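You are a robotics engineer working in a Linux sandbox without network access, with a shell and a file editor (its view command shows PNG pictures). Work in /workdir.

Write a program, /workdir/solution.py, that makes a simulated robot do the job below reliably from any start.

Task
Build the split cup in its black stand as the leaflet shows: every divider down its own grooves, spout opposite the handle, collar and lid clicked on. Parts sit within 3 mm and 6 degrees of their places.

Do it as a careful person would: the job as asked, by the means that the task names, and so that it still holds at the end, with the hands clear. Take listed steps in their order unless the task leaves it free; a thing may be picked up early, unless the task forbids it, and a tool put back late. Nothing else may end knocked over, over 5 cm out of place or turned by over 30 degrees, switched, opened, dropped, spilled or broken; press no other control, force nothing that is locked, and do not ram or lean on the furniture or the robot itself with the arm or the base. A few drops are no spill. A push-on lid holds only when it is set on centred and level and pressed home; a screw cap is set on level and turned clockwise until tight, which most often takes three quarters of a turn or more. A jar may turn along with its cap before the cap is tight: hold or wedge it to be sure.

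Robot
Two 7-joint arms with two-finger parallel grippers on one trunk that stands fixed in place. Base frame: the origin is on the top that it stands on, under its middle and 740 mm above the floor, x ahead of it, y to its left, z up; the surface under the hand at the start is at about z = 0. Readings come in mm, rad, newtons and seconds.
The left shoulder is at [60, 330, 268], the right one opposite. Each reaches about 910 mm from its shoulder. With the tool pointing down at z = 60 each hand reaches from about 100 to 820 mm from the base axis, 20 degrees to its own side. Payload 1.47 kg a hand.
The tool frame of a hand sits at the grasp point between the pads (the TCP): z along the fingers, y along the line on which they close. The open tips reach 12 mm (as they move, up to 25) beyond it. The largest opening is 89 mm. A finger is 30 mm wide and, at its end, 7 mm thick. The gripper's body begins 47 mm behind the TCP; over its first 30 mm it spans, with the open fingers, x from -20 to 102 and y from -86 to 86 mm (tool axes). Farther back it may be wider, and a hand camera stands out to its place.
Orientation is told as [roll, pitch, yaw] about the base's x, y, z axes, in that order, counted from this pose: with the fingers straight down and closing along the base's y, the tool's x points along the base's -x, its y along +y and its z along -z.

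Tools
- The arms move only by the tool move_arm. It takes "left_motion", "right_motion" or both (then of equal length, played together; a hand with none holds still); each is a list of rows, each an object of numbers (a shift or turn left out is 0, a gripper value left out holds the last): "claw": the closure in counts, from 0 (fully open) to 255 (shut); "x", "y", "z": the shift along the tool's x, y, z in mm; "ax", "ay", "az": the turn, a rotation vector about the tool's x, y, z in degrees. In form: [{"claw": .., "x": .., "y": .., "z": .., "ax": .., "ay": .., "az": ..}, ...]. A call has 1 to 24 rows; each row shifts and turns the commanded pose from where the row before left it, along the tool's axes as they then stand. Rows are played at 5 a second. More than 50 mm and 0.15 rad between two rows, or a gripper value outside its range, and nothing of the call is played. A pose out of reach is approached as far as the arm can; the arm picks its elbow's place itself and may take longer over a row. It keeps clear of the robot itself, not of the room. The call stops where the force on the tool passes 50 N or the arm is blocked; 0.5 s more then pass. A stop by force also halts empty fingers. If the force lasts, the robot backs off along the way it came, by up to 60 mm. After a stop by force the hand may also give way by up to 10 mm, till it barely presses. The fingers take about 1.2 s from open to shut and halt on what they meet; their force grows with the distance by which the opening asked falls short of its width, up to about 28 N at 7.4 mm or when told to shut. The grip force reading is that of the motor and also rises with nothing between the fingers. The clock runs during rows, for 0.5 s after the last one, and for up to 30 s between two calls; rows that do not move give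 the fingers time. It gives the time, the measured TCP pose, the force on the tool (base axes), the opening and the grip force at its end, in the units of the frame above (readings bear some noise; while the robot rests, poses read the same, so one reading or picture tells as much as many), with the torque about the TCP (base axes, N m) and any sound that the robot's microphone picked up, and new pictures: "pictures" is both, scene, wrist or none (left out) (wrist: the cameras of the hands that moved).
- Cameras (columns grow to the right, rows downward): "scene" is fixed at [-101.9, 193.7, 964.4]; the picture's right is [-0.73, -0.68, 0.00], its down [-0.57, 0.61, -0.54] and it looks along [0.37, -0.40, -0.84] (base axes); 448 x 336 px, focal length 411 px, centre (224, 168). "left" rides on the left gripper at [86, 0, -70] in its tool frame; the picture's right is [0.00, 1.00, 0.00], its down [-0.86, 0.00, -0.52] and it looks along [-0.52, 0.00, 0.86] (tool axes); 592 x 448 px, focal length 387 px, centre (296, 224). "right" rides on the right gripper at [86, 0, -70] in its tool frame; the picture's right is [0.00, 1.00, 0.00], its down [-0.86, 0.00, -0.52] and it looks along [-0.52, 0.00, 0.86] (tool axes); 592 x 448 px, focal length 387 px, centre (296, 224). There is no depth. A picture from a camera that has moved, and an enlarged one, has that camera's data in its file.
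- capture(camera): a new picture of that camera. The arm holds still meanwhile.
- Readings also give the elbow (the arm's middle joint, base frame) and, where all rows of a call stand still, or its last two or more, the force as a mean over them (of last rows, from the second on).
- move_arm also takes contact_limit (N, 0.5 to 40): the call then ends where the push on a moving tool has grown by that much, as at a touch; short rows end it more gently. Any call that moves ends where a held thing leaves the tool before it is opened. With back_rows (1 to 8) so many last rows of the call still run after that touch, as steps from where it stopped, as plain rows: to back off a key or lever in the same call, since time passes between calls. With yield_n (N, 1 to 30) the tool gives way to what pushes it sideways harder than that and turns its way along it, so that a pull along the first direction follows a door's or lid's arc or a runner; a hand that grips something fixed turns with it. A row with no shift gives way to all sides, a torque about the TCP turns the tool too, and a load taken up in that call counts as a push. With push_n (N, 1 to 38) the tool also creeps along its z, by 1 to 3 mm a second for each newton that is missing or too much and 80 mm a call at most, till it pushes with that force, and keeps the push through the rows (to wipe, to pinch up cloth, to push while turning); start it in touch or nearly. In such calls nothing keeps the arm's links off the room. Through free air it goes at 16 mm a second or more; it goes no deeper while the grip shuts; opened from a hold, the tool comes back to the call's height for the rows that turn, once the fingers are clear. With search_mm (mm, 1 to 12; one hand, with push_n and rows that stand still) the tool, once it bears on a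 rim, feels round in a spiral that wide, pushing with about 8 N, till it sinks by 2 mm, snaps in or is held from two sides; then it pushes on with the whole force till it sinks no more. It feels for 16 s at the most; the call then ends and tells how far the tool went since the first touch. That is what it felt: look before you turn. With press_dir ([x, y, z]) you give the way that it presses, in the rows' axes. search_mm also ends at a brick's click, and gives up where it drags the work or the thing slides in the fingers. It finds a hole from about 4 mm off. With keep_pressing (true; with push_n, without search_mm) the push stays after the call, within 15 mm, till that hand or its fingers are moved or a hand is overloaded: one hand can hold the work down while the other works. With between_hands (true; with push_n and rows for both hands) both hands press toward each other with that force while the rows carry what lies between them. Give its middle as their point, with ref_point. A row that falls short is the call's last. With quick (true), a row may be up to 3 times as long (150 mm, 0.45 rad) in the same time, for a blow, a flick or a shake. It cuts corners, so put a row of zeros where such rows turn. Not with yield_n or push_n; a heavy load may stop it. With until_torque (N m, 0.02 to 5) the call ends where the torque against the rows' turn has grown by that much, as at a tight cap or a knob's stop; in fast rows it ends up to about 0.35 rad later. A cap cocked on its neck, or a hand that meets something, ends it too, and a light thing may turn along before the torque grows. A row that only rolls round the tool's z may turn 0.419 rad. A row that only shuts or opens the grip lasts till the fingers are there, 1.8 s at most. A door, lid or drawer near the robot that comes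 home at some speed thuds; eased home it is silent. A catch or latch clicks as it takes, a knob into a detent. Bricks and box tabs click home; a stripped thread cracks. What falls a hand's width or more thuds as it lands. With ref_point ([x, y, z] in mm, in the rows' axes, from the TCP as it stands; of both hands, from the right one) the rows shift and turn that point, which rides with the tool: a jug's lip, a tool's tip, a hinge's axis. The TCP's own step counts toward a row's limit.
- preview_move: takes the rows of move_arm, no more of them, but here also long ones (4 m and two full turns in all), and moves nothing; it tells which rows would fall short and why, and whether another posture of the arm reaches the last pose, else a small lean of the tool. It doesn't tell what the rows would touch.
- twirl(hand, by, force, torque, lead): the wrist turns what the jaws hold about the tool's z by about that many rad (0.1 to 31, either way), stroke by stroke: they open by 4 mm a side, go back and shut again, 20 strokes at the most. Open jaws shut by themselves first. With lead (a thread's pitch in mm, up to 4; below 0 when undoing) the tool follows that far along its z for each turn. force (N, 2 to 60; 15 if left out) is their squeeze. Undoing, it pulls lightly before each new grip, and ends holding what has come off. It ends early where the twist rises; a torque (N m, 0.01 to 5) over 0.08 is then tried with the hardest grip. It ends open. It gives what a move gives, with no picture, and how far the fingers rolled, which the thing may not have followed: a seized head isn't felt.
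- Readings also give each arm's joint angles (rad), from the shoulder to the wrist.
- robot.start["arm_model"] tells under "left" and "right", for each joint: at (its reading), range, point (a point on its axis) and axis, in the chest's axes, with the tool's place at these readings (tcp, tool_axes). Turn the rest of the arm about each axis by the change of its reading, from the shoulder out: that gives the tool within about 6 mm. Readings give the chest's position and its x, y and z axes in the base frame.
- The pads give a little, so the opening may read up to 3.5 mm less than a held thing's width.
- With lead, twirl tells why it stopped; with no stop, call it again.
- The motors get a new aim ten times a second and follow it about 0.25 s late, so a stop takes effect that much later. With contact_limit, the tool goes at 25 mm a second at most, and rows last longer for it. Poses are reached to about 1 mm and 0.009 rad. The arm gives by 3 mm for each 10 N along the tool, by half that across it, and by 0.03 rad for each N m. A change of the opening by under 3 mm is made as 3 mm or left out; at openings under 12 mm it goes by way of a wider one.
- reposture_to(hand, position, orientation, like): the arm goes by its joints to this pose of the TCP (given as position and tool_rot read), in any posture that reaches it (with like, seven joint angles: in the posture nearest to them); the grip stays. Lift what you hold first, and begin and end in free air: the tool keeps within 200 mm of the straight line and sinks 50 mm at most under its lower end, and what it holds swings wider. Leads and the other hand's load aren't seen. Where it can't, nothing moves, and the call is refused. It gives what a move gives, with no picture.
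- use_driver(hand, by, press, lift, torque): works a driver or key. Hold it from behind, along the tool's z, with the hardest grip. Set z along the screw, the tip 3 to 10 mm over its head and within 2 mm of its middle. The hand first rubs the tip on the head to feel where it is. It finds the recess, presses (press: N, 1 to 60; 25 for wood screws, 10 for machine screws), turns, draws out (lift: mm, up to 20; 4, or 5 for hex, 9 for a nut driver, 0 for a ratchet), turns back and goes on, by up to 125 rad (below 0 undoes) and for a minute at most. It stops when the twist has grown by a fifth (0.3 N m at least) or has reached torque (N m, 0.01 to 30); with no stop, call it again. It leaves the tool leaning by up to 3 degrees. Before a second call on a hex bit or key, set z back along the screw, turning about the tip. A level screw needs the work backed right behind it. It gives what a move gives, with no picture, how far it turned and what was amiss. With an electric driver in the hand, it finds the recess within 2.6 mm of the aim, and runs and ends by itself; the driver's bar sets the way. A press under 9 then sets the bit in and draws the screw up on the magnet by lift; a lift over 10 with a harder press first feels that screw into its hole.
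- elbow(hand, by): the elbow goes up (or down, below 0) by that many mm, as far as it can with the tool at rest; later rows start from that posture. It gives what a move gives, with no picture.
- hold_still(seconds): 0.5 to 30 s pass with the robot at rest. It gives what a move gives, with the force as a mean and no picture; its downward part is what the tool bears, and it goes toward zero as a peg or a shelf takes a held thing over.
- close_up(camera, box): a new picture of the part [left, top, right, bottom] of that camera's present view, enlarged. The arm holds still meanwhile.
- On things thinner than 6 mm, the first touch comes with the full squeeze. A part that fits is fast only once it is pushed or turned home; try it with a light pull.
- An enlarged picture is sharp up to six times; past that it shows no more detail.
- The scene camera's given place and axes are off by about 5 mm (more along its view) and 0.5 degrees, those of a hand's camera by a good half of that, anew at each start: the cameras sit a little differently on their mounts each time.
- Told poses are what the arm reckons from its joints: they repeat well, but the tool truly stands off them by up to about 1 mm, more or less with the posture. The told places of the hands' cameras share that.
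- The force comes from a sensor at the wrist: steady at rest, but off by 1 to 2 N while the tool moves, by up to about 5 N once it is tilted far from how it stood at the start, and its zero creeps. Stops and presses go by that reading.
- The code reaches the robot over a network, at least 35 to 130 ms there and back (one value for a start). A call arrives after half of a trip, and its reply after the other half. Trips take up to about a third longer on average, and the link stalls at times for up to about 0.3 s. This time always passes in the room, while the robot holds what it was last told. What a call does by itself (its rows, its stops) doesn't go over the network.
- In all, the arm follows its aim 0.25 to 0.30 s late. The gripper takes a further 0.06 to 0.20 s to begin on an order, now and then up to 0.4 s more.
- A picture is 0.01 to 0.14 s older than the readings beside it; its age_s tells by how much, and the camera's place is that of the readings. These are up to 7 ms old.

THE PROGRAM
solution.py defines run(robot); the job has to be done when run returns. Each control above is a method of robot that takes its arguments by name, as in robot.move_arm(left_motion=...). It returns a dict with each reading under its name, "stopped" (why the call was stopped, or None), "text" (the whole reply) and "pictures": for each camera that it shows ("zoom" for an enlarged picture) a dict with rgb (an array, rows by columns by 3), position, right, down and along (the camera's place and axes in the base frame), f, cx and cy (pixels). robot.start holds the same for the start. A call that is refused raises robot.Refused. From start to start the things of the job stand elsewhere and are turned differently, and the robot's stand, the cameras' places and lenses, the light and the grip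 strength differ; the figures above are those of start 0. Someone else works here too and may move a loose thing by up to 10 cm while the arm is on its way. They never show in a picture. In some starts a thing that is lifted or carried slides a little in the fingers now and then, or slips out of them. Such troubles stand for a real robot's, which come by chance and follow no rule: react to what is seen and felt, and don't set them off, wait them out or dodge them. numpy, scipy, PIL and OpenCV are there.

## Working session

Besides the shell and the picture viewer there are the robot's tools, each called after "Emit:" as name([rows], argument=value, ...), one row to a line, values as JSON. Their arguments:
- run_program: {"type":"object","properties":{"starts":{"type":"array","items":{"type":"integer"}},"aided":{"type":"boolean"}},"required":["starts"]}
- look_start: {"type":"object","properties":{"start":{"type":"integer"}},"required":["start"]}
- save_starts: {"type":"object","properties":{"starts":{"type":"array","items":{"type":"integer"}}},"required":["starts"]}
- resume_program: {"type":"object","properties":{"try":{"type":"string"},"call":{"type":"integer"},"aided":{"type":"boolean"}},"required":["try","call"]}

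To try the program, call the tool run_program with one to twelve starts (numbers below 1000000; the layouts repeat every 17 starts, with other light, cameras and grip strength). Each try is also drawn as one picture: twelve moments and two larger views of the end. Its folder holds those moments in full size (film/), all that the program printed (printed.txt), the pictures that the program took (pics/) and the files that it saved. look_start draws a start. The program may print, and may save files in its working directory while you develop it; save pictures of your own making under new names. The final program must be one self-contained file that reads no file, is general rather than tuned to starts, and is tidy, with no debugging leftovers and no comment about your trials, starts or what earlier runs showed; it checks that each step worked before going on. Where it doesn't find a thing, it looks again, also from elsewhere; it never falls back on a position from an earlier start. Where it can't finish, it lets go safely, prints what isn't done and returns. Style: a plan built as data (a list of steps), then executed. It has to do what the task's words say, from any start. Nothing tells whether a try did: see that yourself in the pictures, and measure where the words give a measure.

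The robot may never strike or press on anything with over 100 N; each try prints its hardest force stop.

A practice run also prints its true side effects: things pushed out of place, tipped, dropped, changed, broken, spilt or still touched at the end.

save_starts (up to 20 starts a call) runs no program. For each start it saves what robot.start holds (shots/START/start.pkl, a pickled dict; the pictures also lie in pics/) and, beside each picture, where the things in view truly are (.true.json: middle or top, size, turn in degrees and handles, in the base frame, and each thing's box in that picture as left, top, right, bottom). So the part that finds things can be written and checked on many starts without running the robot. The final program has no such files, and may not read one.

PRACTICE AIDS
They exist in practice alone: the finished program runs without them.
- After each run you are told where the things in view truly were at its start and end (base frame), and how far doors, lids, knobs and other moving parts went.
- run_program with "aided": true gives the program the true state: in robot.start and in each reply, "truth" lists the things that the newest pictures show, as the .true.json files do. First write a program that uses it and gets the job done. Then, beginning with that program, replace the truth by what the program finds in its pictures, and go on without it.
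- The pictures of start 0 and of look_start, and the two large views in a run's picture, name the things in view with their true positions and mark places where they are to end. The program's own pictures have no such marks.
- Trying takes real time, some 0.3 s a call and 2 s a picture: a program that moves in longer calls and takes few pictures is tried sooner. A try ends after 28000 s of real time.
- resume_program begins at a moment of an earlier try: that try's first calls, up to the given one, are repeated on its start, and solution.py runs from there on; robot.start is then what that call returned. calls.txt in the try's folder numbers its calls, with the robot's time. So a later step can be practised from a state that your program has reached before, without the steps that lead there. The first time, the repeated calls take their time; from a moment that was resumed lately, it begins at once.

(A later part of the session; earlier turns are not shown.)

View /tmp/a.png

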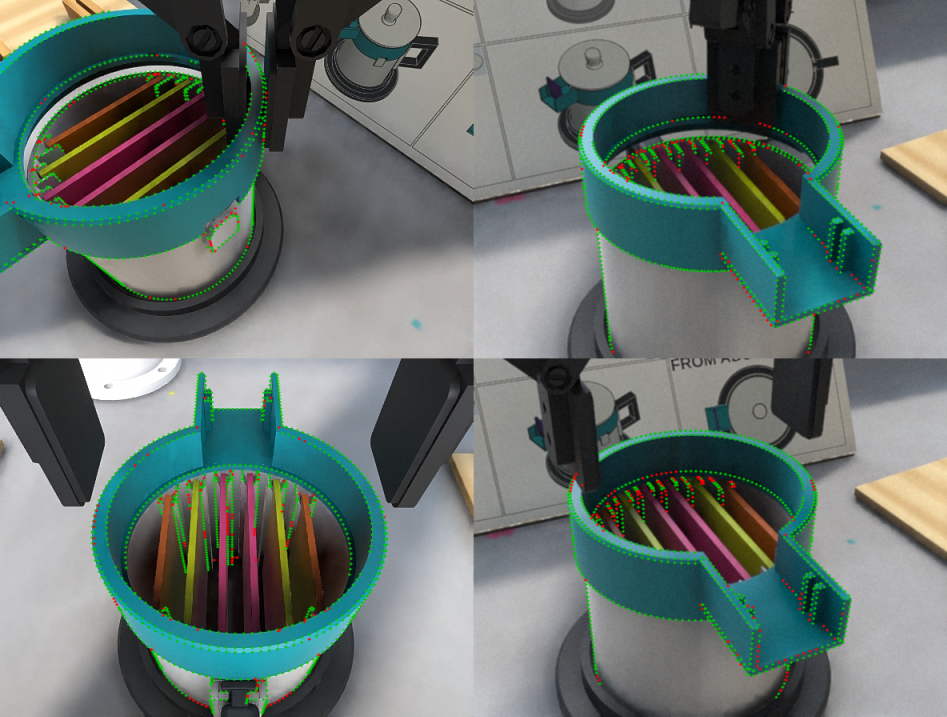

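```bash
cd /workdir && wc -l src/*.py dev/*.py && cat src/g_arm.py src/h_cell.py
```

```text
   79 src/a_geom.py
  121 src/b_shape.py
  171 src/c_parts.py
  157 src/d_fit.py
  182 src/e_find.py
   55 src/f_grasp.py
  146 src/g_arm.py
  132 src/h_cell.py
   67 src/i_scout.py
  214 src/j_build.py
   53 dev/base.py
   27 dev/common.py
   45 dev/debug.py
   19 dev/e1.py
   32 dev/e2.py
   34 dev/e3.py
   20 dev/e4.py
   10 dev/e5.py
   35 dev/e6.py
   57 dev/kin.py
   12 dev/mont.py
   25 dev/resume.py
   93 dev/shapefit.py
    9 dev/show.py
    8 dev/sub.py
    9 dev/tab.py
   43 dev/trace.py
 1855 total
# ---------------------------------------------------------------- one arm

DOWN = turn(Y, 180)


class Trouble(Exception):
    """Something did not go as planned."""


class Chain:
    """An arm's joints, worked out for many postures at once. Joint angles are in rad."""
    LINK_RADII = np.array([75] * 8 + [65, 70, 70, 60, 55, 55, 55, 60, 50, 45])
    FOOT = 9    # so many of the balls with these radii make up the column and the upper arm

    def __init__(self, model, chest):
        self.rest = np.array(model['at'])
        self.low, self.high = np.array(model['range']).T + [[0.06], [-0.06]]
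        self.pivots = carry(chest, model['point'])
        self.axes = unit(np.array(model['axis']) @ chest[:3, :3].T)
        self.tool = chest @ frame(Rotation.from_matrix(np.transpose(model['tool_axes'])).as_matrix(), model['tcp'])

    def forward(self, joints):
        """The tool's poses, and a point on each joint's axis with that axis."""
        moved = np.tile(np.eye(4), (len(joints), 1, 1))
        turned, shifted = moved[:, :3, :3], moved[:, :3, 3]
        pivots, axes = np.empty((2, len(joints), 7, 3))
        for k, (pivot, axis) in enumerate(zip(self.pivots, self.axes)):
            pivots[:, k], axes[:, k] = turned @ pivot + shifted, turned @ axis
            turned[:] = turned @ Rotation.from_rotvec(np.outer(joints[:, k] - self.rest[k], axis)).as_matrix()
            shifted[:] = pivots[:, k] - turned @ pivot
        return moved @ self.tool, pivots, axes

    def solve(self, poses):
        """Postures with the elbow up for the poses, and which of the poses they reach."""
        poses = np.array(poses)
        wrists = poses[:, :3, 3] - 247 * poses[:, :3, 2] - self.pivots[0]
        joints = np.tile([0, -0.2, 0, 2.2, 0, 1.14, 0], (len(poses), 1))
        joints[:, 0] = np.sign(self.axes[0, 2]) * np.arctan2(wrists[:, 1], wrists[:, 0])
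        tools, _, axes = self.forward(joints)
        have, want = tools[:, :3, 1], poses[:, :3, 1]
        joints[:, 6] = np.arctan2(dot(np.cross(have, want), axes[:, 6]), dot(have, want))
        for tidying in [True] * 20 + [False] * 6:
            tools, pivots, axes = self.forward(joints)
            twist = Rotation.from_matrix(poses[:, :3, :3] @ tools[:, :3, :3].swapaxes(1, 2)).as_rotvec()
            miss = np.c_[(poses - tools)[:, :3, 3] / 300, twist][..., None]
            rates = np.concatenate([np.cross(axes, tools[:, None, :3, 3] - pivots) / 300, axes], axis=2)
            effect = rates.swapaxes(1, 2)
            step = (-joints * [0, 0, 0.5, 0, 0.15, 0, 0] * tidying)[..., None]
            step = (step + rates @ np.linalg.solve(effect @ rates + 1e-3 * np.eye(6), miss - effect @ step))[..., 0]
            joints += step / np.maximum(1, 2 * np.abs(step).max(axis=1, keepdims=True))
            joints[:, :6] = np.clip(joints[:, :6], self.low[:6], self.high[:6])
        joints[:, 6] = (joints[:, 6] + math.pi) % math.tau - math.pi
        return joints, (norm(miss[..., 0]) < 2e-3) & (np.abs(joints[:, 6]) < self.high[6] - 0.1)

    def balls(self, joints):
        """The tool's pose in one posture and the middles of balls that cover the links."""
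        (tool,), (pivots,), (axes,) = self.forward(np.array([joints]))
        shoulder, elbow, wrist = pivots[[1, 3, 5]]
        upper, sides = np.linspace(shoulder, elbow, 4), np.array(SIDES)[:, None]
        return tool, np.vstack([
            np.linspace(shoulder * [1, 1, 0], shoulder, 5)[:4], shoulder + 42 * sides * axes[1],
            upper[1] + 35 * sides * axes[1], upper[2], elbow + 35 * sides * axes[3],
            np.linspace(elbow, wrist, 6)[1:], carry(tool, [-235 * Z, -175 * Z])])


class Arm:
    """One arm with its gripper and camera. It knows what it holds, and how."""

    def __init__(self, robot, side):
        start = robot.start
        self.robot, self.side = robot, side
        self.chain = Chain(start['arm_model'][side], frame(np.transpose(start['chest axes']), start['chest position']))
        self.foot = self.chain.pivots[0] * [1, 1, 0]
        self.outward = np.sign(self.foot[1])
        self.park_pose = shift(*self.foot) @ turn(Z, 70 * self.outward) @ shift(x=410, z=330) @ HALF_TURN @ DOWN
        self.park_joints = self.chain.solve([self.park_pose])[0][0]
        self.load = self.grip = None
        self.read(start)
        self.aim = self.pose
        self.lens = View(start['pictures'][side], np.eye(4))
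        self.mount = inverse(self.pose) @ told_pose(start['pictures'][side])

    def read(self, reply):
        side = self.side
        self.pose = frame(Rotation.from_euler('xyz', reply[f'{side}_tool_rot']).as_matrix()) @ DOWN
        self.pose[:3, 3] = reply[f'{side}_position']
        self.joints, self.force = np.array(reply[f'{side}_joint angles']), np.array(reply[f'{side}_force'])
        self.opening, self.stopped = reply[f'{side}_width'], reply['stopped']
        self.clicked = 'click' in reply['text']
        if self.load:
            self.load.pose = self.pose @ inverse(self.grip)

    @property
    def shape(self):
        return hand_shape(round(self.opening))

    @property
    def gripper(self):
        """What the hand's own camera has before it."""
        return Body(hand_shape(round(self.opening), False), self.pose)

    def strain(self, place):
        """How unhandy a place is for this arm: far off, or close to its column."""
        distance = norm((place - self.foot)[:2])
        return distance + 8 * max(0, 240 - distance)

    def play(self, rows, **options):
        self.read(self.robot.move_arm(**{f'{self.side}_motion': rows}, **options))

    def move(self, goal, pace=30.0, **options):
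        """Goes straight to a pose at so many mm a row; tells whether it got there without being stopped."""
        start, way = self.aim, difference(self.aim, goal)
        count = int(np.clip(math.ceil(max(norm(way[:3]) / pace, norm(way[3:]) / 6)), 1, 24))
        poses = [start @ offset(way * k / count) for k in range(count + 1)]
        names = 'x', 'y', 'z', 'ax', 'ay', 'az'
        self.play([dict(zip(names, difference(a, b).tolist())) for a, b in zip(poses, poses[1:])], **options)
        gone = difference(start, self.pose)[:3] @ way[:3] / (way[:3] @ way[:3] + 1e-9)
        self.aim = start @ offset(way * np.clip(gone, 0, 1)) if self.stopped else goal
        return not self.stopped

    def jump(self, goal, joints):
        """Goes to a pose by the joints, in swings of at most 1.1 rad."""
        postures = np.linspace(self.joints, joints, 2 + int(np.abs(joints - self.joints)[:6].max() / 1.1))[1:]
        for pose, posture in zip([*self.chain.forward(postures)[0][:-1], goal], postures):
            angles = Rotation.from_matrix((pose @ DOWN)[:3, :3]).as_euler('xyz')
            self.read(self.robot.reposture_to(
                hand=self.side, position=pose[:3, 3].tolist(), orientation=angles.tolist(), like=posture.tolist()))
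            self.aim = self.pose if self.stopped else pose
            if self.stopped:
                return False
        return True

    def set_opening(self, opening):
        self.play([{'claw': float(np.clip(255 * (1 - opening / FULL_OPENING), 0, 255))}])

    def picture(self, point=None, span=None):
        """What the camera sees; with a point, enlarged so that it shows about span mm around it."""
        if point is None:
            return self.robot.capture(camera=self.side)['pictures'][self.side]
        local, size = carry(inverse(self.pose @ self.mount), point), self.lens.size
        half = size / 2 * np.clip(span * self.lens.focal / max(local[2], 1) / size[1], 1 / 6, 0.98)
        middle = np.clip(self.lens.project(local), half, size - half)
        box = np.r_[middle - half, middle + half].tolist()
        return self.robot.close_up(camera=self.side, box=box)['pictures']['zoom']


# ---------------------------------------------------------------- moving about among the things

CAMERA_SLACK = (1.0, 1.0, 1.0, 0.3, 0.3, 0.3)
MAST = np.vstack([(0, 0, 30), (30, 0, 100), np.linspace((-20, 0, 120), (-220, 0, 520), 8)])


@dataclass(eq=False)
class Part:
    kind: Kind
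    pose: np.ndarray
    base: 'Part' = None     # the part that it has been built into

    def __post_init__(self):
        self.home = self.pose

    @property
    def shape(self):
        return self.kind.sketch

    @property
    def middle(self):
        return carry(self.pose, self.kind.middle)


def gap_between(first, second):
    between = inverse(second.pose) @ first.pose
    gap = second.shape.gaps(carry(between, first.shape.skin)).min()
    return gap if gap > 40 else min(gap, first.shape.gaps(carry(inverse(between), second.shape.skin)).min())


class Cell:
    """The two arms and what is known of the things around them."""

    def __init__(self, robot):
        self.robot = robot
        self.arms = [Arm(robot, side) for side in ('left', 'right')]
        self.parts = []
        self.room = Body(room_shape(), np.eye(4))
        self.fixtures = {}

    def other(self, arm):
        return self.arms[arm is self.arms[0]]

    def clearance(self, arm, joints, opening=None, load=None, skip=(), other_joints=None):
        """The least gap around an arm in a posture; load is a shape with the tool's pose in its frame."""
        other, radii, foot = self.other(arm), Chain.LINK_RADII, Chain.FOOT
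        tool, balls = arm.chain.balls(joints)
        other_tool, other_balls = other.chain.balls(other.joints if other_joints is None else other_joints)
        movers = [Body(arm.shape if opening is None else hand_shape(round(opening)), tool)]
        if load:
            movers.append(Body(load[0], tool @ inverse(load[1])))
        things = [thing for thing in (self.room, *self.fixtures.values(), *self.parts)
                  if thing not in skip and thing is not arm.load]
        things += [Body(part.kind.holder, part.home) for part in self.parts if part.kind.in_holder(part.home)]
        things.append(other if other_joints is None else Body(other.shape, other_tool))
        fixed = np.vstack([other_balls, MAST, balls[:foot]])
        fixed_radii = np.r_[radii, np.full(len(MAST), 60), radii[:foot]]
        gaps = [(norm(balls[foot:, None] - fixed[:-foot]) - radii[foot:, None] - fixed_radii[:-foot]).min()]
        for thing in things:
            gaps.append((thing.shape.gaps(carry(inverse(thing.pose), balls[foot:])) - radii[foot:]).min())
            if thing.shape.gaps(carry(inverse(thing.pose), tool[None, :3, 3]))[0] < 180:
                gaps += [gap_between(mover, thing) for mover in movers]
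        for mover in movers:
            gaps.append((cdist(carry(mover.pose, mover.shape.skin), fixed) - fixed_radii).min())
        return min(gaps)

    def route(self, arm, goal):
        """Two raised poses between which the arm can swing freely on its way to a goal, with the second's posture."""
        load = arm.load and (arm.load.shape, arm.grip)
        points = np.vstack([arm.shape.skin] + ([carry(inverse(arm.grip), arm.load.shape.skin)] if load else []))
        for height in (115, 170, 240, 320):
            ends = [shift(z=max(0, height - carry(pose, points)[:, 2].min())) @ pose for pose in (arm.aim, goal)]
            (first, last), reached = arm.chain.solve(ends)
            if np.abs(first - arm.joints).max() > 1.5 or np.allclose(ends[0], arm.aim):
                ends[0], first, reached[0] = arm.aim, arm.joints, True
            postures = np.linspace(first, last, 3 + int(np.abs((last - first)[:6]).max() / 0.08))
            if reached.all() and all(self.clearance(arm, joints, load=load) > 10 for joints in postures[1:]):
                return (*ends, last)
        return None

    def travel(self, arm, goal, route=None):
        """Takes a hand up, across and down to a pose."""
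        route = route or self.route(arm, goal)
        if route is None:
            raise Trouble(f'the {arm.side} arm finds no free way')
        start, end, joints = route
        if not ((np.allclose(start, arm.aim) or arm.move(start)) and arm.jump(end, joints)
                and (np.allclose(end, goal) or arm.move(goal, contact_limit=8))):
            raise Trouble(f'the {arm.side} arm was stopped on its way: {arm.stopped}')

    def park(self, arm):
        if not np.allclose(arm.park_pose, arm.aim):
            self.travel(arm, arm.park_pose)

    def take_view(self, arms, point, distance, bearings, elevations=(60, 48, 72), skip=()):
        """Brings the camera of one of the arms to look at a point, if it can from the first of the bearings."""
        choices = []
        for arm in arms:
            ways = list(itertools.product(enumerate(bearings), enumerate(elevations), (0, -35, 35), (1, 1.25)))
            poses = [shift(*point) @ turn(Z, bearing) @ turn(Y, -90 - elevation) @ turn(Z, roll - 90)
                     @ shift(z=-distance * far) @ inverse(arm.mount)
                     for (_, bearing), (_, elevation), roll, far in ways]
            for ((k, _), (m, _), roll, far), pose, joints, reached in zip(ways, poses, *arm.chain.solve(poses)):
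                cost = 2 * k / len(bearings) + m + abs(roll) / 30 + 5 * far + 0.3 * norm(joints - arm.joints)
                if reached:
                    choices.append((cost + arm.strain(point) / 150, arm, pose, joints))
        for _, arm, pose, joints in sorted(choices, key=lambda choice: choice[0]):
            if self.clearance(arm, joints, FULL_OPENING) > 20 and self.in_sight(arm, joints, point, skip):
                route = self.route(arm, pose)
                if route:
                    self.travel(arm, pose, route)
                    if arm.opening < 80:
                        arm.set_opening(FULL_OPENING)
                    return arm
        raise Trouble('no camera can get a view')

    def in_sight(self, arm, joints, point, skip):
        other = self.other(arm)
        tool, balls = arm.chain.balls(joints)
        line = np.linspace(point, (tool @ arm.mount)[:3, 3], 30)
        balls = np.vstack([balls, other.chain.balls(other.joints)[1]])
        things = [thing for thing in self.parts if thing not in skip and norm(thing.middle - point) > 45]
        return ((cdist(line, balls) > np.tile(Chain.LINK_RADII, 2) + 5).all()
                and all(thing.shape.gaps(carry(inverse(thing.pose), line)).min() > 2 for thing in things))

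    def look(self, arm, point=None, span=None, skip=(), slack=FIXED):
        """A view from where the hand stands; the parts to skip are those that will be fitted to it."""
        near = [part for part in self.parts if point is not None and norm(part.middle - point) < 170]
        blockers = [Body(thing.shape, thing.pose) for thing in (self.other(arm), *near) if thing not in skip]
        return View(arm.picture(point, span), arm.pose @ arm.mount, [arm.gripper, *blockers], slack)
```

```bash
cd /workdir && cat src/i_scout.py src/j_build.py
```

```text
# ---------------------------------------------------------------- finding the parts on the table

SURE = 0.62     # the score from which a fit counts as the part
AROUND = range(0, 360, 20)


class Scout(Cell):
    def overview(self):
        """Wide pictures of the whole table, each with its arm and where the gripper stood."""
        shots = []
        for arm in self.arms:
            self.park(self.other(arm))
            for bearing in np.array([45, 0, -45]) * arm.outward:
                eye = shift(*arm.foot) @ turn(Z, bearing) @ shift(x=360, z=560)
                self.travel(arm, eye @ turn(Z, 180 - bearing / 2) @ turn(Y, 25) @ DOWN @ shift(*-arm.mount[:3, 3]))
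                shots.append((arm, arm.gripper, arm.picture()))
        return shots

    def survey(self):
        """Finds how the cameras sit on the hands, then the leaflet and all parts."""
        self.fixtures['leaflet'] = Body(Shape(5000).box((520, 740), (-900, 900), (0, 270)), np.eye(4))
        shots = self.overview()
        for arm in self.arms:
            pictures = [picture for taker, _, picture in shots if taker is arm]
            mount, score = camera_mount(pictures, arm.mount, FULL_OPENING)
            if score > SURE:
                arm.mount = mount
        views = [View(picture, gripper.pose @ arm.mount, [gripper]) for arm, gripper, picture in shots]
        leaflet = find_leaflet(views)
        if leaflet is not None:
            self.fixtures['leaflet'] = Body(easel_shape(), leaflet)
        for kind in KINDS:
            self.parts += (Part(kind, pose) for pose in itertools.islice(self.discover(kind, views), kind.count))

    def vacant(self, place, skip):
        leaflet = self.fixtures['leaflet']
        return (leaflet.shape.gaps(carry(inverse(leaflet.pose), [place]))[0] > 0
                and all(norm((place - arm.foot)[:2]) > 70 for arm in self.arms)
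                and all(norm((place - part.middle)[:2]) > 0.6 * part.kind.radius
                        for part in self.parts if part is not skip))

    def discover(self, kind, views, skip=None):
        """Goes to look at what seems to be of this kind in wide views, and yields the poses that prove right."""
        tried = []
        seen = sorted((item for view in views for item in sightings(view, kind, kind.rests)), key=lambda item: -item[0])
        for rating, pose in seen:
            place = carry(pose, kind.middle)
            if rating > 0.2 and len(tried) < 6 and self.vacant(place, skip) and all(norm(place - t) > 30 for t in tried):
                tried.append(place)
                body = self.inspect(kind, pose, skip)
                if body.score > SURE:
                    yield body.pose

    def inspect(self, kind, pose, skip):
        place = carry(pose, kind.middle)
        arm = min(self.arms, key=lambda arm: arm.strain(place))
        self.park(self.other(arm))
        self.take_view([arm], place, 300, oblique_bearings(pose, heading(place - arm.foot)), skip=[skip])
        return recognise(self.look(arm, place, 2 * kind.radius + 50, [skip]), kind, place, kind.rests)


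def oblique_bearings(pose, usual):
    """Bearings near a usual one from which a part in this pose is seen neither from its face nor from its edge."""
    return sorted(AROUND, key=lambda bearing: abs((bearing - heading(pose[:3, 0])) % 90 - 45)
                  + 0.2 * abs((bearing - usual + 180) % 360 - 180))


# ---------------------------------------------------------------- the plan

@dataclass(eq=False)
class Step:
    """One part goes straight down into its seat in another."""
    kind: Kind
    base: Kind
    seat: np.ndarray        # its pose in the base's frame
    entry: float            # how high over the seat it first meets the base
    play: float             # how far off it may be there
    nose: tuple = (0, 0, 0)  # the point of the part that has to hit
    span: float = 150       # how much the cameras show around that point
    release: float = 0      # how high over the seat the fingers have to let go
    press: tuple = None     # height on the part, opening of the fingers and force with which it is pushed home
    clicks: bool = False


PLAN = [
    Step(CUP, STAND, shift(z=12), entry=10, play=1.5, span=190),
    *(Step(kind, CUP, shift(y=(k - 2.5) * GROOVE_PITCH, z=4), entry=76, play=1.0, release=16)
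      for k, kind in enumerate((ORANGE, YELLOW, PINK, PINK, YELLOW, ORANGE))),
    Step(HANDLE, CUP, shift(x=73.68, z=15), entry=49, play=0.45, nose=(-21.5, 0, 0), span=80),
    Step(COLLAR, CUP, shift(z=73), entry=7, play=0.7, press=(29, FULL_OPENING, 38), clicks=True),
    Step(COMB, COLLAR, shift(x=-73.1, z=9.5), entry=19.5, play=0.45, span=70),
    Step(LID, COLLAR, shift(z=23), entry=6, play=0.7, press=(32, 0, 38), clicks=True),
]


# ---------------------------------------------------------------- building

STANDOFF = 50


class Builder(Scout):
    def part_for(self, kind):
        """A part of this kind, one that is still loose if there is any."""
        parts = [part for part in self.parts if part.kind is kind]
        if not parts:
            raise Trouble(f'the {kind.name} was not found')
        return min(parts, key=lambda part: part.base is not None)

    def room_for(self, arm, pose, opening, skip):
        """The clearance of a hand at a pose, the other arm being parked; negative if it can't get there."""
        postures, reached = arm.chain.solve([pose, pose @ shift(z=-STANDOFF)])
        return min(self.clearance(arm, joints, opening, skip=skip, other_joints=self.other(arm).park_joints)
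                   for joints in postures) if reached.all() else -100

    def choose_seat(self, arm, grip, step):
        """Of the seats that are all the same, the handiest for a hand that holds the part so, or None."""
        base = self.part_for(step.base)
        period = min(step.kind.period, step.base.period) or 30
        seats = [step.seat @ turn(Z, yaw - (period == 30) * heading(base.pose[:3, 0])) for yaw in range(0, 360, period)]
        postures, _ = arm.chain.solve([base.pose @ seat @ grip for seat in seats])
        costs = np.abs(postures[:, 6])
        if step.kind is CUP:
            costs = [abs((base.pose @ seat)[1, 0]) - 0.1 * (base.pose @ seat)[0, 0] for seat in seats]
        skip = [part for part in self.parts if part.base or part.kind in (step.base, step.kind)]
        return next((seats[k] for k in np.argsort(costs)
                     if self.room_for(arm, base.pose @ seats[k] @ grip, 40, skip) > 3), None)

    def choose_grasp(self, part, step):
        choices = []
        for arm in self.arms:
            grasps = [grasp for grasp in GRASPS[part.kind] if (part.pose @ grasp.pose)[2, 2] < -0.5]
            poses = [part.pose @ grasp.pose for grasp in grasps]
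            for grasp, pose, joints, reached in zip(grasps, poses, *arm.chain.solve(poses)):
                gap = reached and self.clearance(arm, joints, grasp.opening, skip=[part],
                                                 other_joints=self.other(arm).park_joints)
                if gap > 1:
                    cost = (grasp.cost + angle_between(pose[:3, 2], -Z) + 0.1 * arm.strain(pose[:3, 3])
                            + 5 * abs(joints[6]) + 10 * max(0, 12 - gap) + 500 * (not grasp.builds))
                    choices.append((cost, arm, grasp))
        for _, arm, grasp in sorted(choices, key=lambda choice: choice[0]):
            if (self.room_for(arm, part.pose @ grasp.pose, grasp.opening, [part]) > 1
                    and (not grasp.builds or self.choose_seat(arm, grasp.pose, step) is not None)):
                return arm, grasp
        raise Trouble(f'no hand can get at the {part.kind.name}')

    def sight(self, arm, part, views):
        """Adds the hand's view to the earlier ones and brings the part's pose up to date with them."""
        kind = part.kind
        for view in views:
            view.slack = CAMERA_SLACK
        views.append(self.look(arm, part.middle, 2 * kind.radius + 30, [part]))
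        body = polish(kind, refine(kind, part.pose, views), views)
        if min(body.score, body.scores[-1]) < SURE:
            raise Trouble(f'the {kind.name} is not where it was')
        part.pose = body.pose

    def fetch(self, part, step):
        arm, grasp = self.choose_grasp(part, step)
        self.park(self.other(arm))
        side = heading((part.pose @ grasp.pose)[:3, 0])
        self.take_view([arm], part.middle, 260, side + np.array([35, -35, 60, -60, 100, -100, 140, -140]), skip=[part])
        views = []
        self.sight(arm, part, views)
        arm.set_opening(grasp.opening)
        self.travel(arm, part.pose @ grasp.pose @ shift(z=-STANDOFF))
        self.sight(arm, part, views)
        self.take(arm, part, grasp)
        arm.move(shift(z=35) @ arm.aim, pace=8)
        return arm

    def take(self, arm, part, grasp):
        goal = part.pose @ grasp.pose
        if not (arm.move(goal @ shift(z=-32), contact_limit=5) and arm.move(goal, contact_limit=5)):
            raise Trouble(f'the fingers met something on their way to the {part.kind.name}')
        arm.set_opening(0)
        if not max(1, grasp.width - 4) < arm.opening < grasp.width + 3:
            arm.set_opening(grasp.opening)
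            raise Trouble(f'the fingers missed the {part.kind.name}')
        arm.load, arm.grip = part, inverse(part.pose) @ arm.pose
        arm.grip = arm.grip @ offset(difference(arm.grip, grasp.pose) * [0, 1, 0, 1, 0, 1])

    def measure(self, arm, step, seat):
        """Looks with both hands at how the held part and its base stand to each other."""
        part, base = arm.load, self.part_for(step.base)
        focus = carry(base.pose @ seat, step.nose) + (step.entry + 8) * Z
        views = [self.look(arm, focus, max(step.span, 130), [part, base]),
                 self.look(self.other(arm), focus, step.span, [part, base], (2, 2, 2, 0.5, 0.5, 0.5))]
        held = Body(part.kind.shape, part.pose, (2, 2, 2, 2, 2, 2))
        taker = Body(base.kind.shape, base.pose, (3, 3, 2, 0.5, 0.5, 3))
        fit([held, taker], views, (4, 3, 2, 1, 0.6))
        if min(held.score, taker.score) < 0.5:
            raise Trouble(f'the {part.kind.name} or the {base.kind.name} is not where it should be')
        arm.grip = inverse(held.pose) @ arm.pose
        part.pose = held.pose
        self.put(base, taker.pose)

    def put(self, part, pose):
        """Notes a part's new pose; what is built into it goes along."""
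        moved, part.pose = pose @ inverse(part.pose), pose
        for other in self.parts:
            if other.base is part:
                self.put(other, moved @ other.pose)

    def insert(self, arm, step):
        part, base = arm.load, self.part_for(step.base)
        seat = self.choose_seat(arm, arm.grip, step)

        def above(height):
            return shift(z=height) @ base.pose @ seat @ arm.grip

        def miss():
            return carry(part.pose - base.pose @ seat, step.nose)

        self.travel(arm, above(step.entry + 20))
        side = heading(arm.aim[:3, 0])
        self.take_view([self.other(arm)], carry(base.pose @ seat, step.nose) + step.entry * Z, 300,
                       side + np.array([70, -70, 90, -90, 50, -50, 110, -110, 130, -130]), (35, 45, 27),
                       [other for other in self.parts if other.base or other in (part, base)])
        self.measure(arm, step, seat)
        trim = np.zeros(3)
        for attempt in range(8):
            for _ in range(5):
                hover = shift(*trim) @ above(step.entry + 1.5)
                arm.move(shift(*base.pose[:3, :3] @ (3, 3, 4)) @ hover)
                arm.move(hover)
                if norm(miss()[:2]) < 0.7 * step.play:
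                    break
                trim -= miss() * [0.7, 0.7, 0]
            if attempt or step.play < 1:
                self.measure(arm, step, seat)
            if norm(miss()[:2]) < step.play:
                free = arm.force[2]
                arm.move(shift(z=-4.5) @ arm.aim, pace=1.5)
                if arm.force[2] - free < 1.2:
                    break
        else:
            raise Trouble(f'the {part.kind.name} does not go in')
        arm.move(shift(z=(step.release or -1) - miss()[2]) @ arm.aim, pace=2, contact_limit=5)
        arm.load = None
        arm.set_opening(arm.opening + 14)
        arm.move(arm.aim @ shift(z=-35))
        part.pose, part.base = base.pose @ seat, base

    def push_home(self, arm, part, step):
        height, opening, force = step.press
        tools = [part.pose @ shift(z=height + tip_reach(opening)) @ turn(Z, yaw) @ DOWN for yaw in (0, 180)]
        tool = min(tools, key=lambda pose: abs(arm.chain.solve([pose])[0][0, 6]))
        self.travel(arm, shift(z=25) @ tool)
        arm.set_opening(opening)
        arm.move(shift(z=-2) @ tool, pace=2, contact_limit=4)
        arm.play([{}] * 10, push_n=force)
        arm.aim = arm.pose
        arm.move(shift(z=35) @ arm.aim)

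    def check(self, arm, part, step):
        base = self.part_for(step.base)
        views = [self.look(arm, part.middle, step.span, [part, base]),
                 self.look(self.other(arm), part.middle, step.span, [part, base], (2, 2, 2, 0.5, 0.5, 0.5))]
        held = Body(part.kind.shape, part.pose, (2, 2, 2, 2, 2, 2))
        taker = Body(base.kind.shape, base.pose, (3, 3, 2, 0.5, 0.5, 3))
        fit([held, taker], views, (4, 3, 2, 1, 0.6))
        self.put(base, taker.pose)
        if part.kind in (CUP, COLLAR):
            part.pose = held.pose

    def do(self, step):
        part = self.part_for(step.kind)
        arm = self.fetch(part, step)
        self.insert(arm, step)
        if step.press:
            self.push_home(arm, part, step)
        self.check(arm, part, step)


def run(robot):
    builder = Builder(robot)
    builder.survey()
    for step in PLAN:
        builder.do(step)
    for arm in builder.arms:
        builder.park(arm)
```

```bash
cd /workdir && cat src/a_geom.py src/b_shape.py src/c_parts.py
```

```text
"""Builds the split cup in its stand with two arms, guided by the hand cameras and the wrist forces.

Lengths are in mm, angles in degrees unless a name says otherwise, poses are 4 x 4 matrices in the base frame.
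"""
import copy
import itertools
import math
from dataclasses import dataclass, field
from functools import cached_property, lru_cache

import cv2
import numpy as np
from scipy.spatial.distance import cdist
from scipy.spatial.transform import Rotation

X, Y, Z = np.eye(3)


# ---------------------------------------------------------------- poses

def frame(rotation=np.eye(3), place=(0, 0, 0)):
    pose = np.eye(4)
    pose[:3, :3], pose[:3, 3] = rotation, place
    return pose


def shift(x=0.0, y=0.0, z=0.0):
    return frame(place=(x, y, z))


def turn(axis, degrees):
    return frame(cv2.Rodrigues(np.asarray(axis, float) * math.radians(degrees))[0])


def inverse(pose):
    return frame(pose[:3, :3].T, -pose[:3, :3].T @ pose[:3, 3])


def carry(pose, points):
    return np.asarray(points, float) @ pose[:3, :3].T + pose[:3, 3]


def offset(step):
    """The pose made of a shift and a rotation vector."""
    return frame(cv2.Rodrigues(np.radians(step[3:]))[0], step[:3])


def difference(start, end):
    """Shift and rotation vector that lead from start to end, in the axes of start."""
    step = inverse(start) @ end
    return np.r_[step[:3, 3], Rotation.from_matrix(step[:3, :3]).as_rotvec(degrees=True)]


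def norm(vectors):
    return np.linalg.norm(vectors, axis=-1)


def unit(vectors):
    vectors = np.asarray(vectors, float)
    return vectors / (norm(vectors)[..., None] + 1e-12)


def dot(a, b):
    return np.sum(a * b, axis=-1)


def heading(vector):
    return math.degrees(math.atan2(vector[1], vector[0]))


def angle_between(a, b):
    return math.degrees(math.acos(np.clip(unit(a) @ unit(b), -1, 1)))


def lean(a, b):
    """The shortest turn that takes direction a to direction b."""
    return turn(unit(np.cross(a, b)), angle_between(a, b))


# ---------------------------------------------------------------- shapes

class Shape:
    """A rigid thing as sampled edges, to be found in pictures, and as solids, which hide what lies behind."""

    def __init__(self, spacing=2.5):
        self.spacing = spacing
        self.edges = np.zeros((0, 13))      # place, direction, normals of both faces, rounding
        self.barrels = np.zeros((0, 2))     # radius and height of points on round walls
        self.blocks = np.zeros((0, 10, 4))   # convex solids as planes
        self.tubes = []

    def add_edges(self, places, *rest):
        columns = [places] + [np.broadcast_to(r, (len(places), np.shape(r)[-1])) for r in rest]
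        self.edges = np.vstack([self.edges, np.hstack(columns)])

    def shares(self, length):
        count = int(length / self.spacing + 1.013)
        return (np.arange(count)[:, None] + 0.5) / count

    def line(self, a, b, face, other, rounding):
        inward = (face + other) / (1 + face @ other) * rounding
        along = unit(b - a)
        a, b = a + along * rounding, b - along * rounding
        self.add_edges(a + self.shares(norm(b - a)) * (b - a) - inward, along, face, other, [rounding])

    def prism(self, axis, span, corners, rounding=0.0):
        """A convex outline, given in the two other axes in their order, drawn out along one axis."""
        way = np.eye(3)[axis]
        flat = np.insert(np.array(corners, float), axis, 0, axis=1)
        following = np.roll(flat, -1, axis=0)
        sides = unit(np.cross(following - flat, way))
        sides *= np.sign(dot(sides, flat - flat.mean(axis=0)))[:, None]
        low, high = sorted(span)
        for a, b, side, before in zip(flat, following, sides, np.roll(sides, 1, axis=0)):
            self.line(a + way * low, b + way * low, side, -way, rounding)
            self.line(a + way * high, b + way * high, side, way, rounding)
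            self.line(a + way * low, a + way * high, side, before, rounding)
        planes = np.vstack([np.c_[sides, dot(sides, flat)], np.r_[way, high], np.r_[-way, -low]])
        planes[:, 3] -= 0.3 * rounding
        self.blocks = np.vstack([self.blocks, np.resize(planes, (1, 10, 4))])
        return self

    def box(self, xs, ys, zs, rounding=0.0):
        return self.prism(2, zs, [(xs[0], ys[0]), (xs[1], ys[0]), (xs[1], ys[1]), (xs[0], ys[1])], rounding)

    def lathe(self, profile, reach=180.0):
        """Circles at the corners of a (radius, height) path that has the material on its left."""
        profile = np.array(profile, float)
        faces = unit(np.diff(profile, axis=0))[:, ::-1] * [1, -1]
        for (radius, height), face, other in zip(profile[1:], faces, faces[1:]):
            angles = np.radians(reach) * (2 * self.shares(2 * math.radians(reach) * radius) - 1)
            out = np.cos(angles) * X + np.sin(angles) * Y
            self.add_edges(out * radius + Z * height, np.cross(Z, out),
                           out * face[0] + Z * face[1], out * other[0] + Z * other[1], [0.0])
        return self

    def tube(self, inner, outer, low, high):
        self.tubes.append((inner, outer, low, high))
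        heights = low + self.shares(high - low) * (high - low)
        self.barrels = np.vstack([self.barrels, np.c_[np.full(len(heights), outer), heights]])
        return self

    @cached_property
    def skin(self):
        """Points a few mm apart on all edges and rims."""
        around = np.array([turn(Z, angle)[:3, 0] for angle in range(0, 360, 8)])
        rims = [around * outer + Z * height for _, outer, *heights in self.tubes for height in heights]
        points = np.vstack([self.edges[:, :3] + self.edges[:, 3:6] * self.edges[:, 12:], *rims])
        return points[np.unique(np.floor(points / 5), axis=0, return_index=True)[1]]

    def gaps(self, points):
        """How far at least each point is from the solids; negative inside."""
        heights = self.blocks[..., :3] @ points.T - self.blocks[..., 3:]
        gaps = heights.max(axis=1).min(axis=0, initial=np.inf)
        radius, height = norm(points[:, :2]), points[:, 2]
        for inner, outer, low, high in self.tubes:
            gaps = np.minimum(gaps, np.max([inner - radius, radius - outer, low - height, height - high], axis=0))
        return gaps

    def outline(self, eye):
        """Points, directions and outward normals of the edges that face the eye, and which are contours."""
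        place, along, face, other = np.split(self.edges[:, :12], 4, axis=1)
        rounding = self.edges[:, 12]
        sight = unit(eye - place)
        first, second = dot(face, sight), dot(other, sight)
        contour = first * second < 0
        crease = (np.minimum(first, second) > 0.12) & (rounding < 0.8)
        outward = unit(face + other)
        across = unit(np.cross(along, sight))
        outward[contour] = (across * np.sign(dot(across, outward))[:, None])[contour]
        found = [np.c_[place + outward * rounding[:, None], along, outward, contour][contour | crease]]
        radius, height = self.barrels[self.barrels[:, 0] < 0.95 * norm(eye[:2])].T
        for side in (-1, 1):
            angles = math.atan2(eye[1], eye[0]) + side * np.arccos(radius / norm(eye[:2]))
            out = np.c_[np.cos(angles), np.sin(angles), 0 * angles]
            found.append(np.c_[out[:, :2] * radius[:, None], height, 0 * out + Z, out, np.ones(len(out))])
        found = np.vstack(found)
        return found[:, :3], found[:, 3:6], found[:, 6:9], found[:, 9] > 0

    def hides(self, points, eye):
        """Which of the points have this shape between them and the eye."""
        rays = eye - points
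        hidden = np.zeros(len(points), bool)
        with np.errstate(divide='ignore', invalid='ignore'):
            for planes in self.blocks:
                rate = planes[:, :3] @ rays.T + 1e-12
                meet = (planes[:, 3:] - planes[:, :3] @ points.T) / rate
                enter = np.where(rate < 0, meet, 0).max(axis=0, initial=0)
                hidden |= enter < np.where(rate > 0, meet, 1).min(axis=0, initial=1)
            a, b = dot(rays[:, :2], rays[:, :2]) + 1e-12, dot(points[:, :2], rays[:, :2])
            c = dot(points[:, :2], points[:, :2])
            for inner, outer, low, high in self.tubes:
                levels = (np.array([[low], [high]]) - points[:, 2]) / (rays[:, 2] + 1e-12)
                wide, narrow = (np.sqrt(b * b - a * (c - r * r)) for r in (outer, inner))
                enter = np.maximum(np.maximum(levels.min(axis=0), (-b - wide) / a), 0)
                leave = np.minimum(np.minimum(levels.max(axis=0), (-b + wide) / a), 1)
                hidden |= (enter < leave) & ~((enter >= (-b - narrow) / a) & (leave <= (-b + narrow) / a))
        return hidden


# ---------------------------------------------------------------- the parts
# A part's origin is under its middle and its axes are those of the built cup: x points to the handle.

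SIDES = (-1, 1)
BOARD = 9
GROOVE_PITCH = 12.5
RIB_TIPS = (39.75, 35.7, 26.7)
LEAFLET_SLOPE = unit([0.5, 0, 0.866])


def stand_shape():
    profile = [(68, 0), (70, 2), (70, 10), (68, 12), (56, 12), (56, 22), (51.75, 22), (49.5, 12), (0, 12)]
    return Shape(4).lathe(profile).tube(0, 70, 2, 10).tube(51.75, 56, 12, 22)


def cup_shape(ribs=True):
    shape = Shape(2.5 if ribs else 4)
    shape.lathe([(48, 0), (49, 1), (49, 79), (48, 80), (46, 80), (46, 4), (0, 4)])
    shape.tube(46, 49, 0, 79).tube(0, 49, 0, 4)
    for (k, tip), side, end, face in itertools.product(enumerate(RIB_TIPS), SIDES, SIDES, SIDES):
        groove = side * (k + 0.5) * GROOVE_PITCH
        wall = math.sqrt(46.3 ** 2 - (abs(groove + 3 * face) - 1.25) ** 2)
        if ribs:
            section = [(1.75, 4), (4.25, 4), (4.25, 79), (3.35, 79), (1.75, 75)]
            shape.prism(0, (end * tip, end * wall), [(groove + face * y, z) for y, z in section])
        else:
            corner = np.array([end * tip, groove + 4.25 * face, 79])
            shape.line(corner, corner + X * end * (wall - tip), Z, Y * face, 0)
            shape.line(corner, corner - Z * 75, -X * end, Y * face, 0)
    shape.box((47, 50.1), (-10.5, 10.5), (15, 64))
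    for side in SIDES:
        shape.box((50.1, 57.1), (side * 7.5, side * 10.5), (15, 64), 0.4)
        shape.box((54.1, 57.1), (side * 3.5, side * 7.5), (15, 64), 0.4)
    return shape.prism(1, (-52, -47.5), [(-7.5, 60), (7.5, 60), (7.5, 74.2), (4.1, 78.7), (-4.1, 78.7), (-7.5, 74.2)])


def divider_shape(half):
    corners = [(2 - half, 0), (half - 2, 0), (half, 3), (half, 75), (-half, 75), (-half, 3)]
    return Shape(2).prism(1, (-1.55, 1.55), corners)


def handle_shape():
    shape = Shape(2).box((-23, -20.15), (-7, 7), (0, 50), 0.4).box((-20.15, -14), (-3, 3), (0, 50), 0.4)
    for xs, zs in (((-15.6, 23.15), (0, 7)), ((-15.6, 23.15), (41, 50)), ((13.1, 23.15), (0, 50))):
        shape.box(xs, (-7, 7), zs, 3.2)
    return shape


def collar_shape():
    shape = Shape().lathe([(50, 0), (52.35, 0), (52.35, 1)]).lathe([(47, 10), (45, 10), (45, 7)])
    shape.lathe([(52.35, 0), (52.35, 27.9), (51.4, 29), (47, 29), (47, 0)], reach=158)
    shape.tube(47, 52.35, 0, 27.9).tube(45, 52.35, 7, 10).box((-88, -49), (-19, 19), (7, 9.5), 0.4)
    for side in SIDES:
        shape.box((-88, -47), (side * 16.05, side * 18.95), (9.5, 28.95), 0.4)
        for xs in ((-77.6, -75.1), (-71.1, -68.6)):
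            shape.box(xs, (side * 12.5, side * 16.5), (9, 27), 0.4)
    return shape


def comb_shape():
    shape = Shape(1.5).box((-1.5, 1.5), (-15.4, 15.4), (11, 34), 0.4)
    for y in np.linspace(-15.4, 12.2, 6):
        shape.box((-1.5, 1.5), (y, y + 3.2), (0, 12), 0.4)
    return shape


def lid_shape():
    shape = Shape(3).lathe([(0, 0), (45.7, 0), (46.7, 1.5), (46.7, 6), (52.4, 6), (52.4, 9.4), (0, 9.4)])
    shape.lathe([(8, 22.5), (10.8, 22.5), (10.8, 31.9), (0, 31.9)])
    return shape.tube(0, 46.7, 1.5, 6).tube(0, 52.4, 6, 9.4).tube(0, 10.8, 22.5, 31.9)


def leaflet_shape():
    """The lowest row of panels; the origin is under the middle of the sheet's foot, x points to its back."""
    shape = Shape(8)
    up, front = LEAFLET_SLOPE, np.cross(LEAFLET_SLOPE, Y)
    for y in (-210, -203, -68, 68, 203, 210):
        shape.line(Y * y, Y * y + up * 110, front, -front + 0.1 * Y, 0)
    for height in (0, 8, 94):
        shape.line(up * height - Y * 210, up * height + Y * 210, front, -front + 0.1 * up, 0)
    return shape


def tip_reach(opening):
    """How far the fingertips stand beyond the TCP; they swing on 55 mm links."""
    return math.sqrt(55 ** 2 - (opening / 2 - 9) ** 2) - 30.5


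def finger_shape(opening):
    shape = Shape(1.5)
    layers = ((0.15, 1.3, 14.7, -0.2, 2.7), (1.3, 6.15, 17.3, -0.8, 3.3), (6.15, 13.3, 9, -8, 5.5))
    for side, (inner, outer, half, end, corner) in itertools.product(SIDES, layers):
        end += tip_reach(opening)
        rim = [(half, end - 48), (half, end - 0.83 * corner),
               (half - 0.29 * corner, end - 0.29 * corner), (half - 0.83 * corner, end)]
        shape.prism(1, side * (opening / 2 + np.array([inner, outer])), rim + [(-x, z) for x, z in rim[::-1]])
    shape.edges = shape.edges[shape.edges[:, 2] > tip_reach(opening) - 38]
    return shape


@lru_cache
def hand_shape(opening, camera=True):
    """Fingers, links, housing and camera in the tool frame."""
    shape, tip, half = Shape(8), tip_reach(opening), opening / 2
    fingers = finger_shape(opening)
    shape.edges, shape.blocks = fingers.edges, fingers.blocks
    for side in SIDES:
        links = [(half, tip - 42), (half + 18, tip - 42), (46 + 0.9 * half, -47), (46 + 0.9 * half, -80), (0, -80)]
        shape.prism(0, (-17, 17), [(side * y, z) for y, z in links])
    shape.prism(1, (-52, 52), [(-20, -47), (20, -47), (38, -100), (38, -150), (-38, -150), (-38, -100)])
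    if camera:
        shape.prism(1, (-24, 24), [(60, -68), (92, -47), (104, -47), (118, -80), (70, -150), (30, -150)])
    return shape


def holder_shape(xs, ys, height):
    """The wooden cheeks between which a plate stands."""
    return Shape(6).box((-xs, xs), (-ys, ys), (0, height))


def easel_shape():
    return Shape(12).prism(1, (-215, 215), [(-5, 0), (148, 270), (200, 270), (200, 0)])


def room_shape():
    """The table's top and the window behind it."""
    return Shape(5000).box((-2000, 2000), (-2000, 2000), (-500, 0)).box((740, 2000), (-2000, 2000), (0, 2000))


@dataclass(eq=False)
class Kind:
    """What the program knows about one sort of part."""
    name: str
    colour: str
    shape: Shape
    rests: list                                     # the turns in which it usually lies
    period: float                                   # it looks the same after this turn about z; 0 if round
    lookalikes: list = field(default_factory=list)  # poses in which it looks nearly the same
    count: int = 1
    sketch: Shape = None                            # a lighter shape for searching
    holder: Shape = None                            # what it stands in when it is upright on the table

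    def __post_init__(self):
        self.sketch = self.sketch or self.shape
        points = self.shape.edges[:, :3]
        self.middle = (points.min(axis=0) + points.max(axis=0)) / 2
        self.radius = norm(points - self.middle).max()
        self.stowed = copy.copy(self.shape)
        if self.holder:
            self.stowed.blocks = np.vstack([self.shape.blocks, self.holder.blocks])

    def in_holder(self, pose):
        return self.holder is not None and pose[2, 2] > 0.95 and pose[2, 3] < 25


UPRIGHT = [np.eye(4)]
HALF_TURN = turn(Z, 180)
STAND = Kind('stand', 'black', stand_shape(), UPRIGHT, 0)
CUP = Kind('cup', 'white', cup_shape(), UPRIGHT, 360, [turn(Z, -17), turn(Z, 17), HALF_TURN], sketch=cup_shape(False))
PINK, YELLOW, ORANGE = DIVIDERS = [
    Kind(f'{colour} divider', colour, divider_shape(half), UPRIGHT + [turn(X, 90)], 180, count=2,
         holder=holder_shape(24, 9, 19))
    for colour, half in (('pink', 44.55), ('yellow', 40.55), ('orange', 31.55))]
HANDLE = Kind('handle', 'black', handle_shape(), UPRIGHT + [turn(X, 90)], 360, [shift(z=50) @ turn(X, 180)])
COLLAR = Kind('collar', 'teal', collar_shape(), UPRIGHT, 360)
COMB = Kind('comb', 'purple', comb_shape(), UPRIGHT + [turn(Y, 90)], 180, holder=holder_shape(9, 17, 13))
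LID = Kind('lid', 'white', lid_shape(), UPRIGHT, 0)
LEAFLET = Kind('leaflet', 'white', leaflet_shape(), UPRIGHT, 360)
KINDS = [STAND, CUP, *DIVIDERS, COLLAR, LID, COMB, HANDLE]
```

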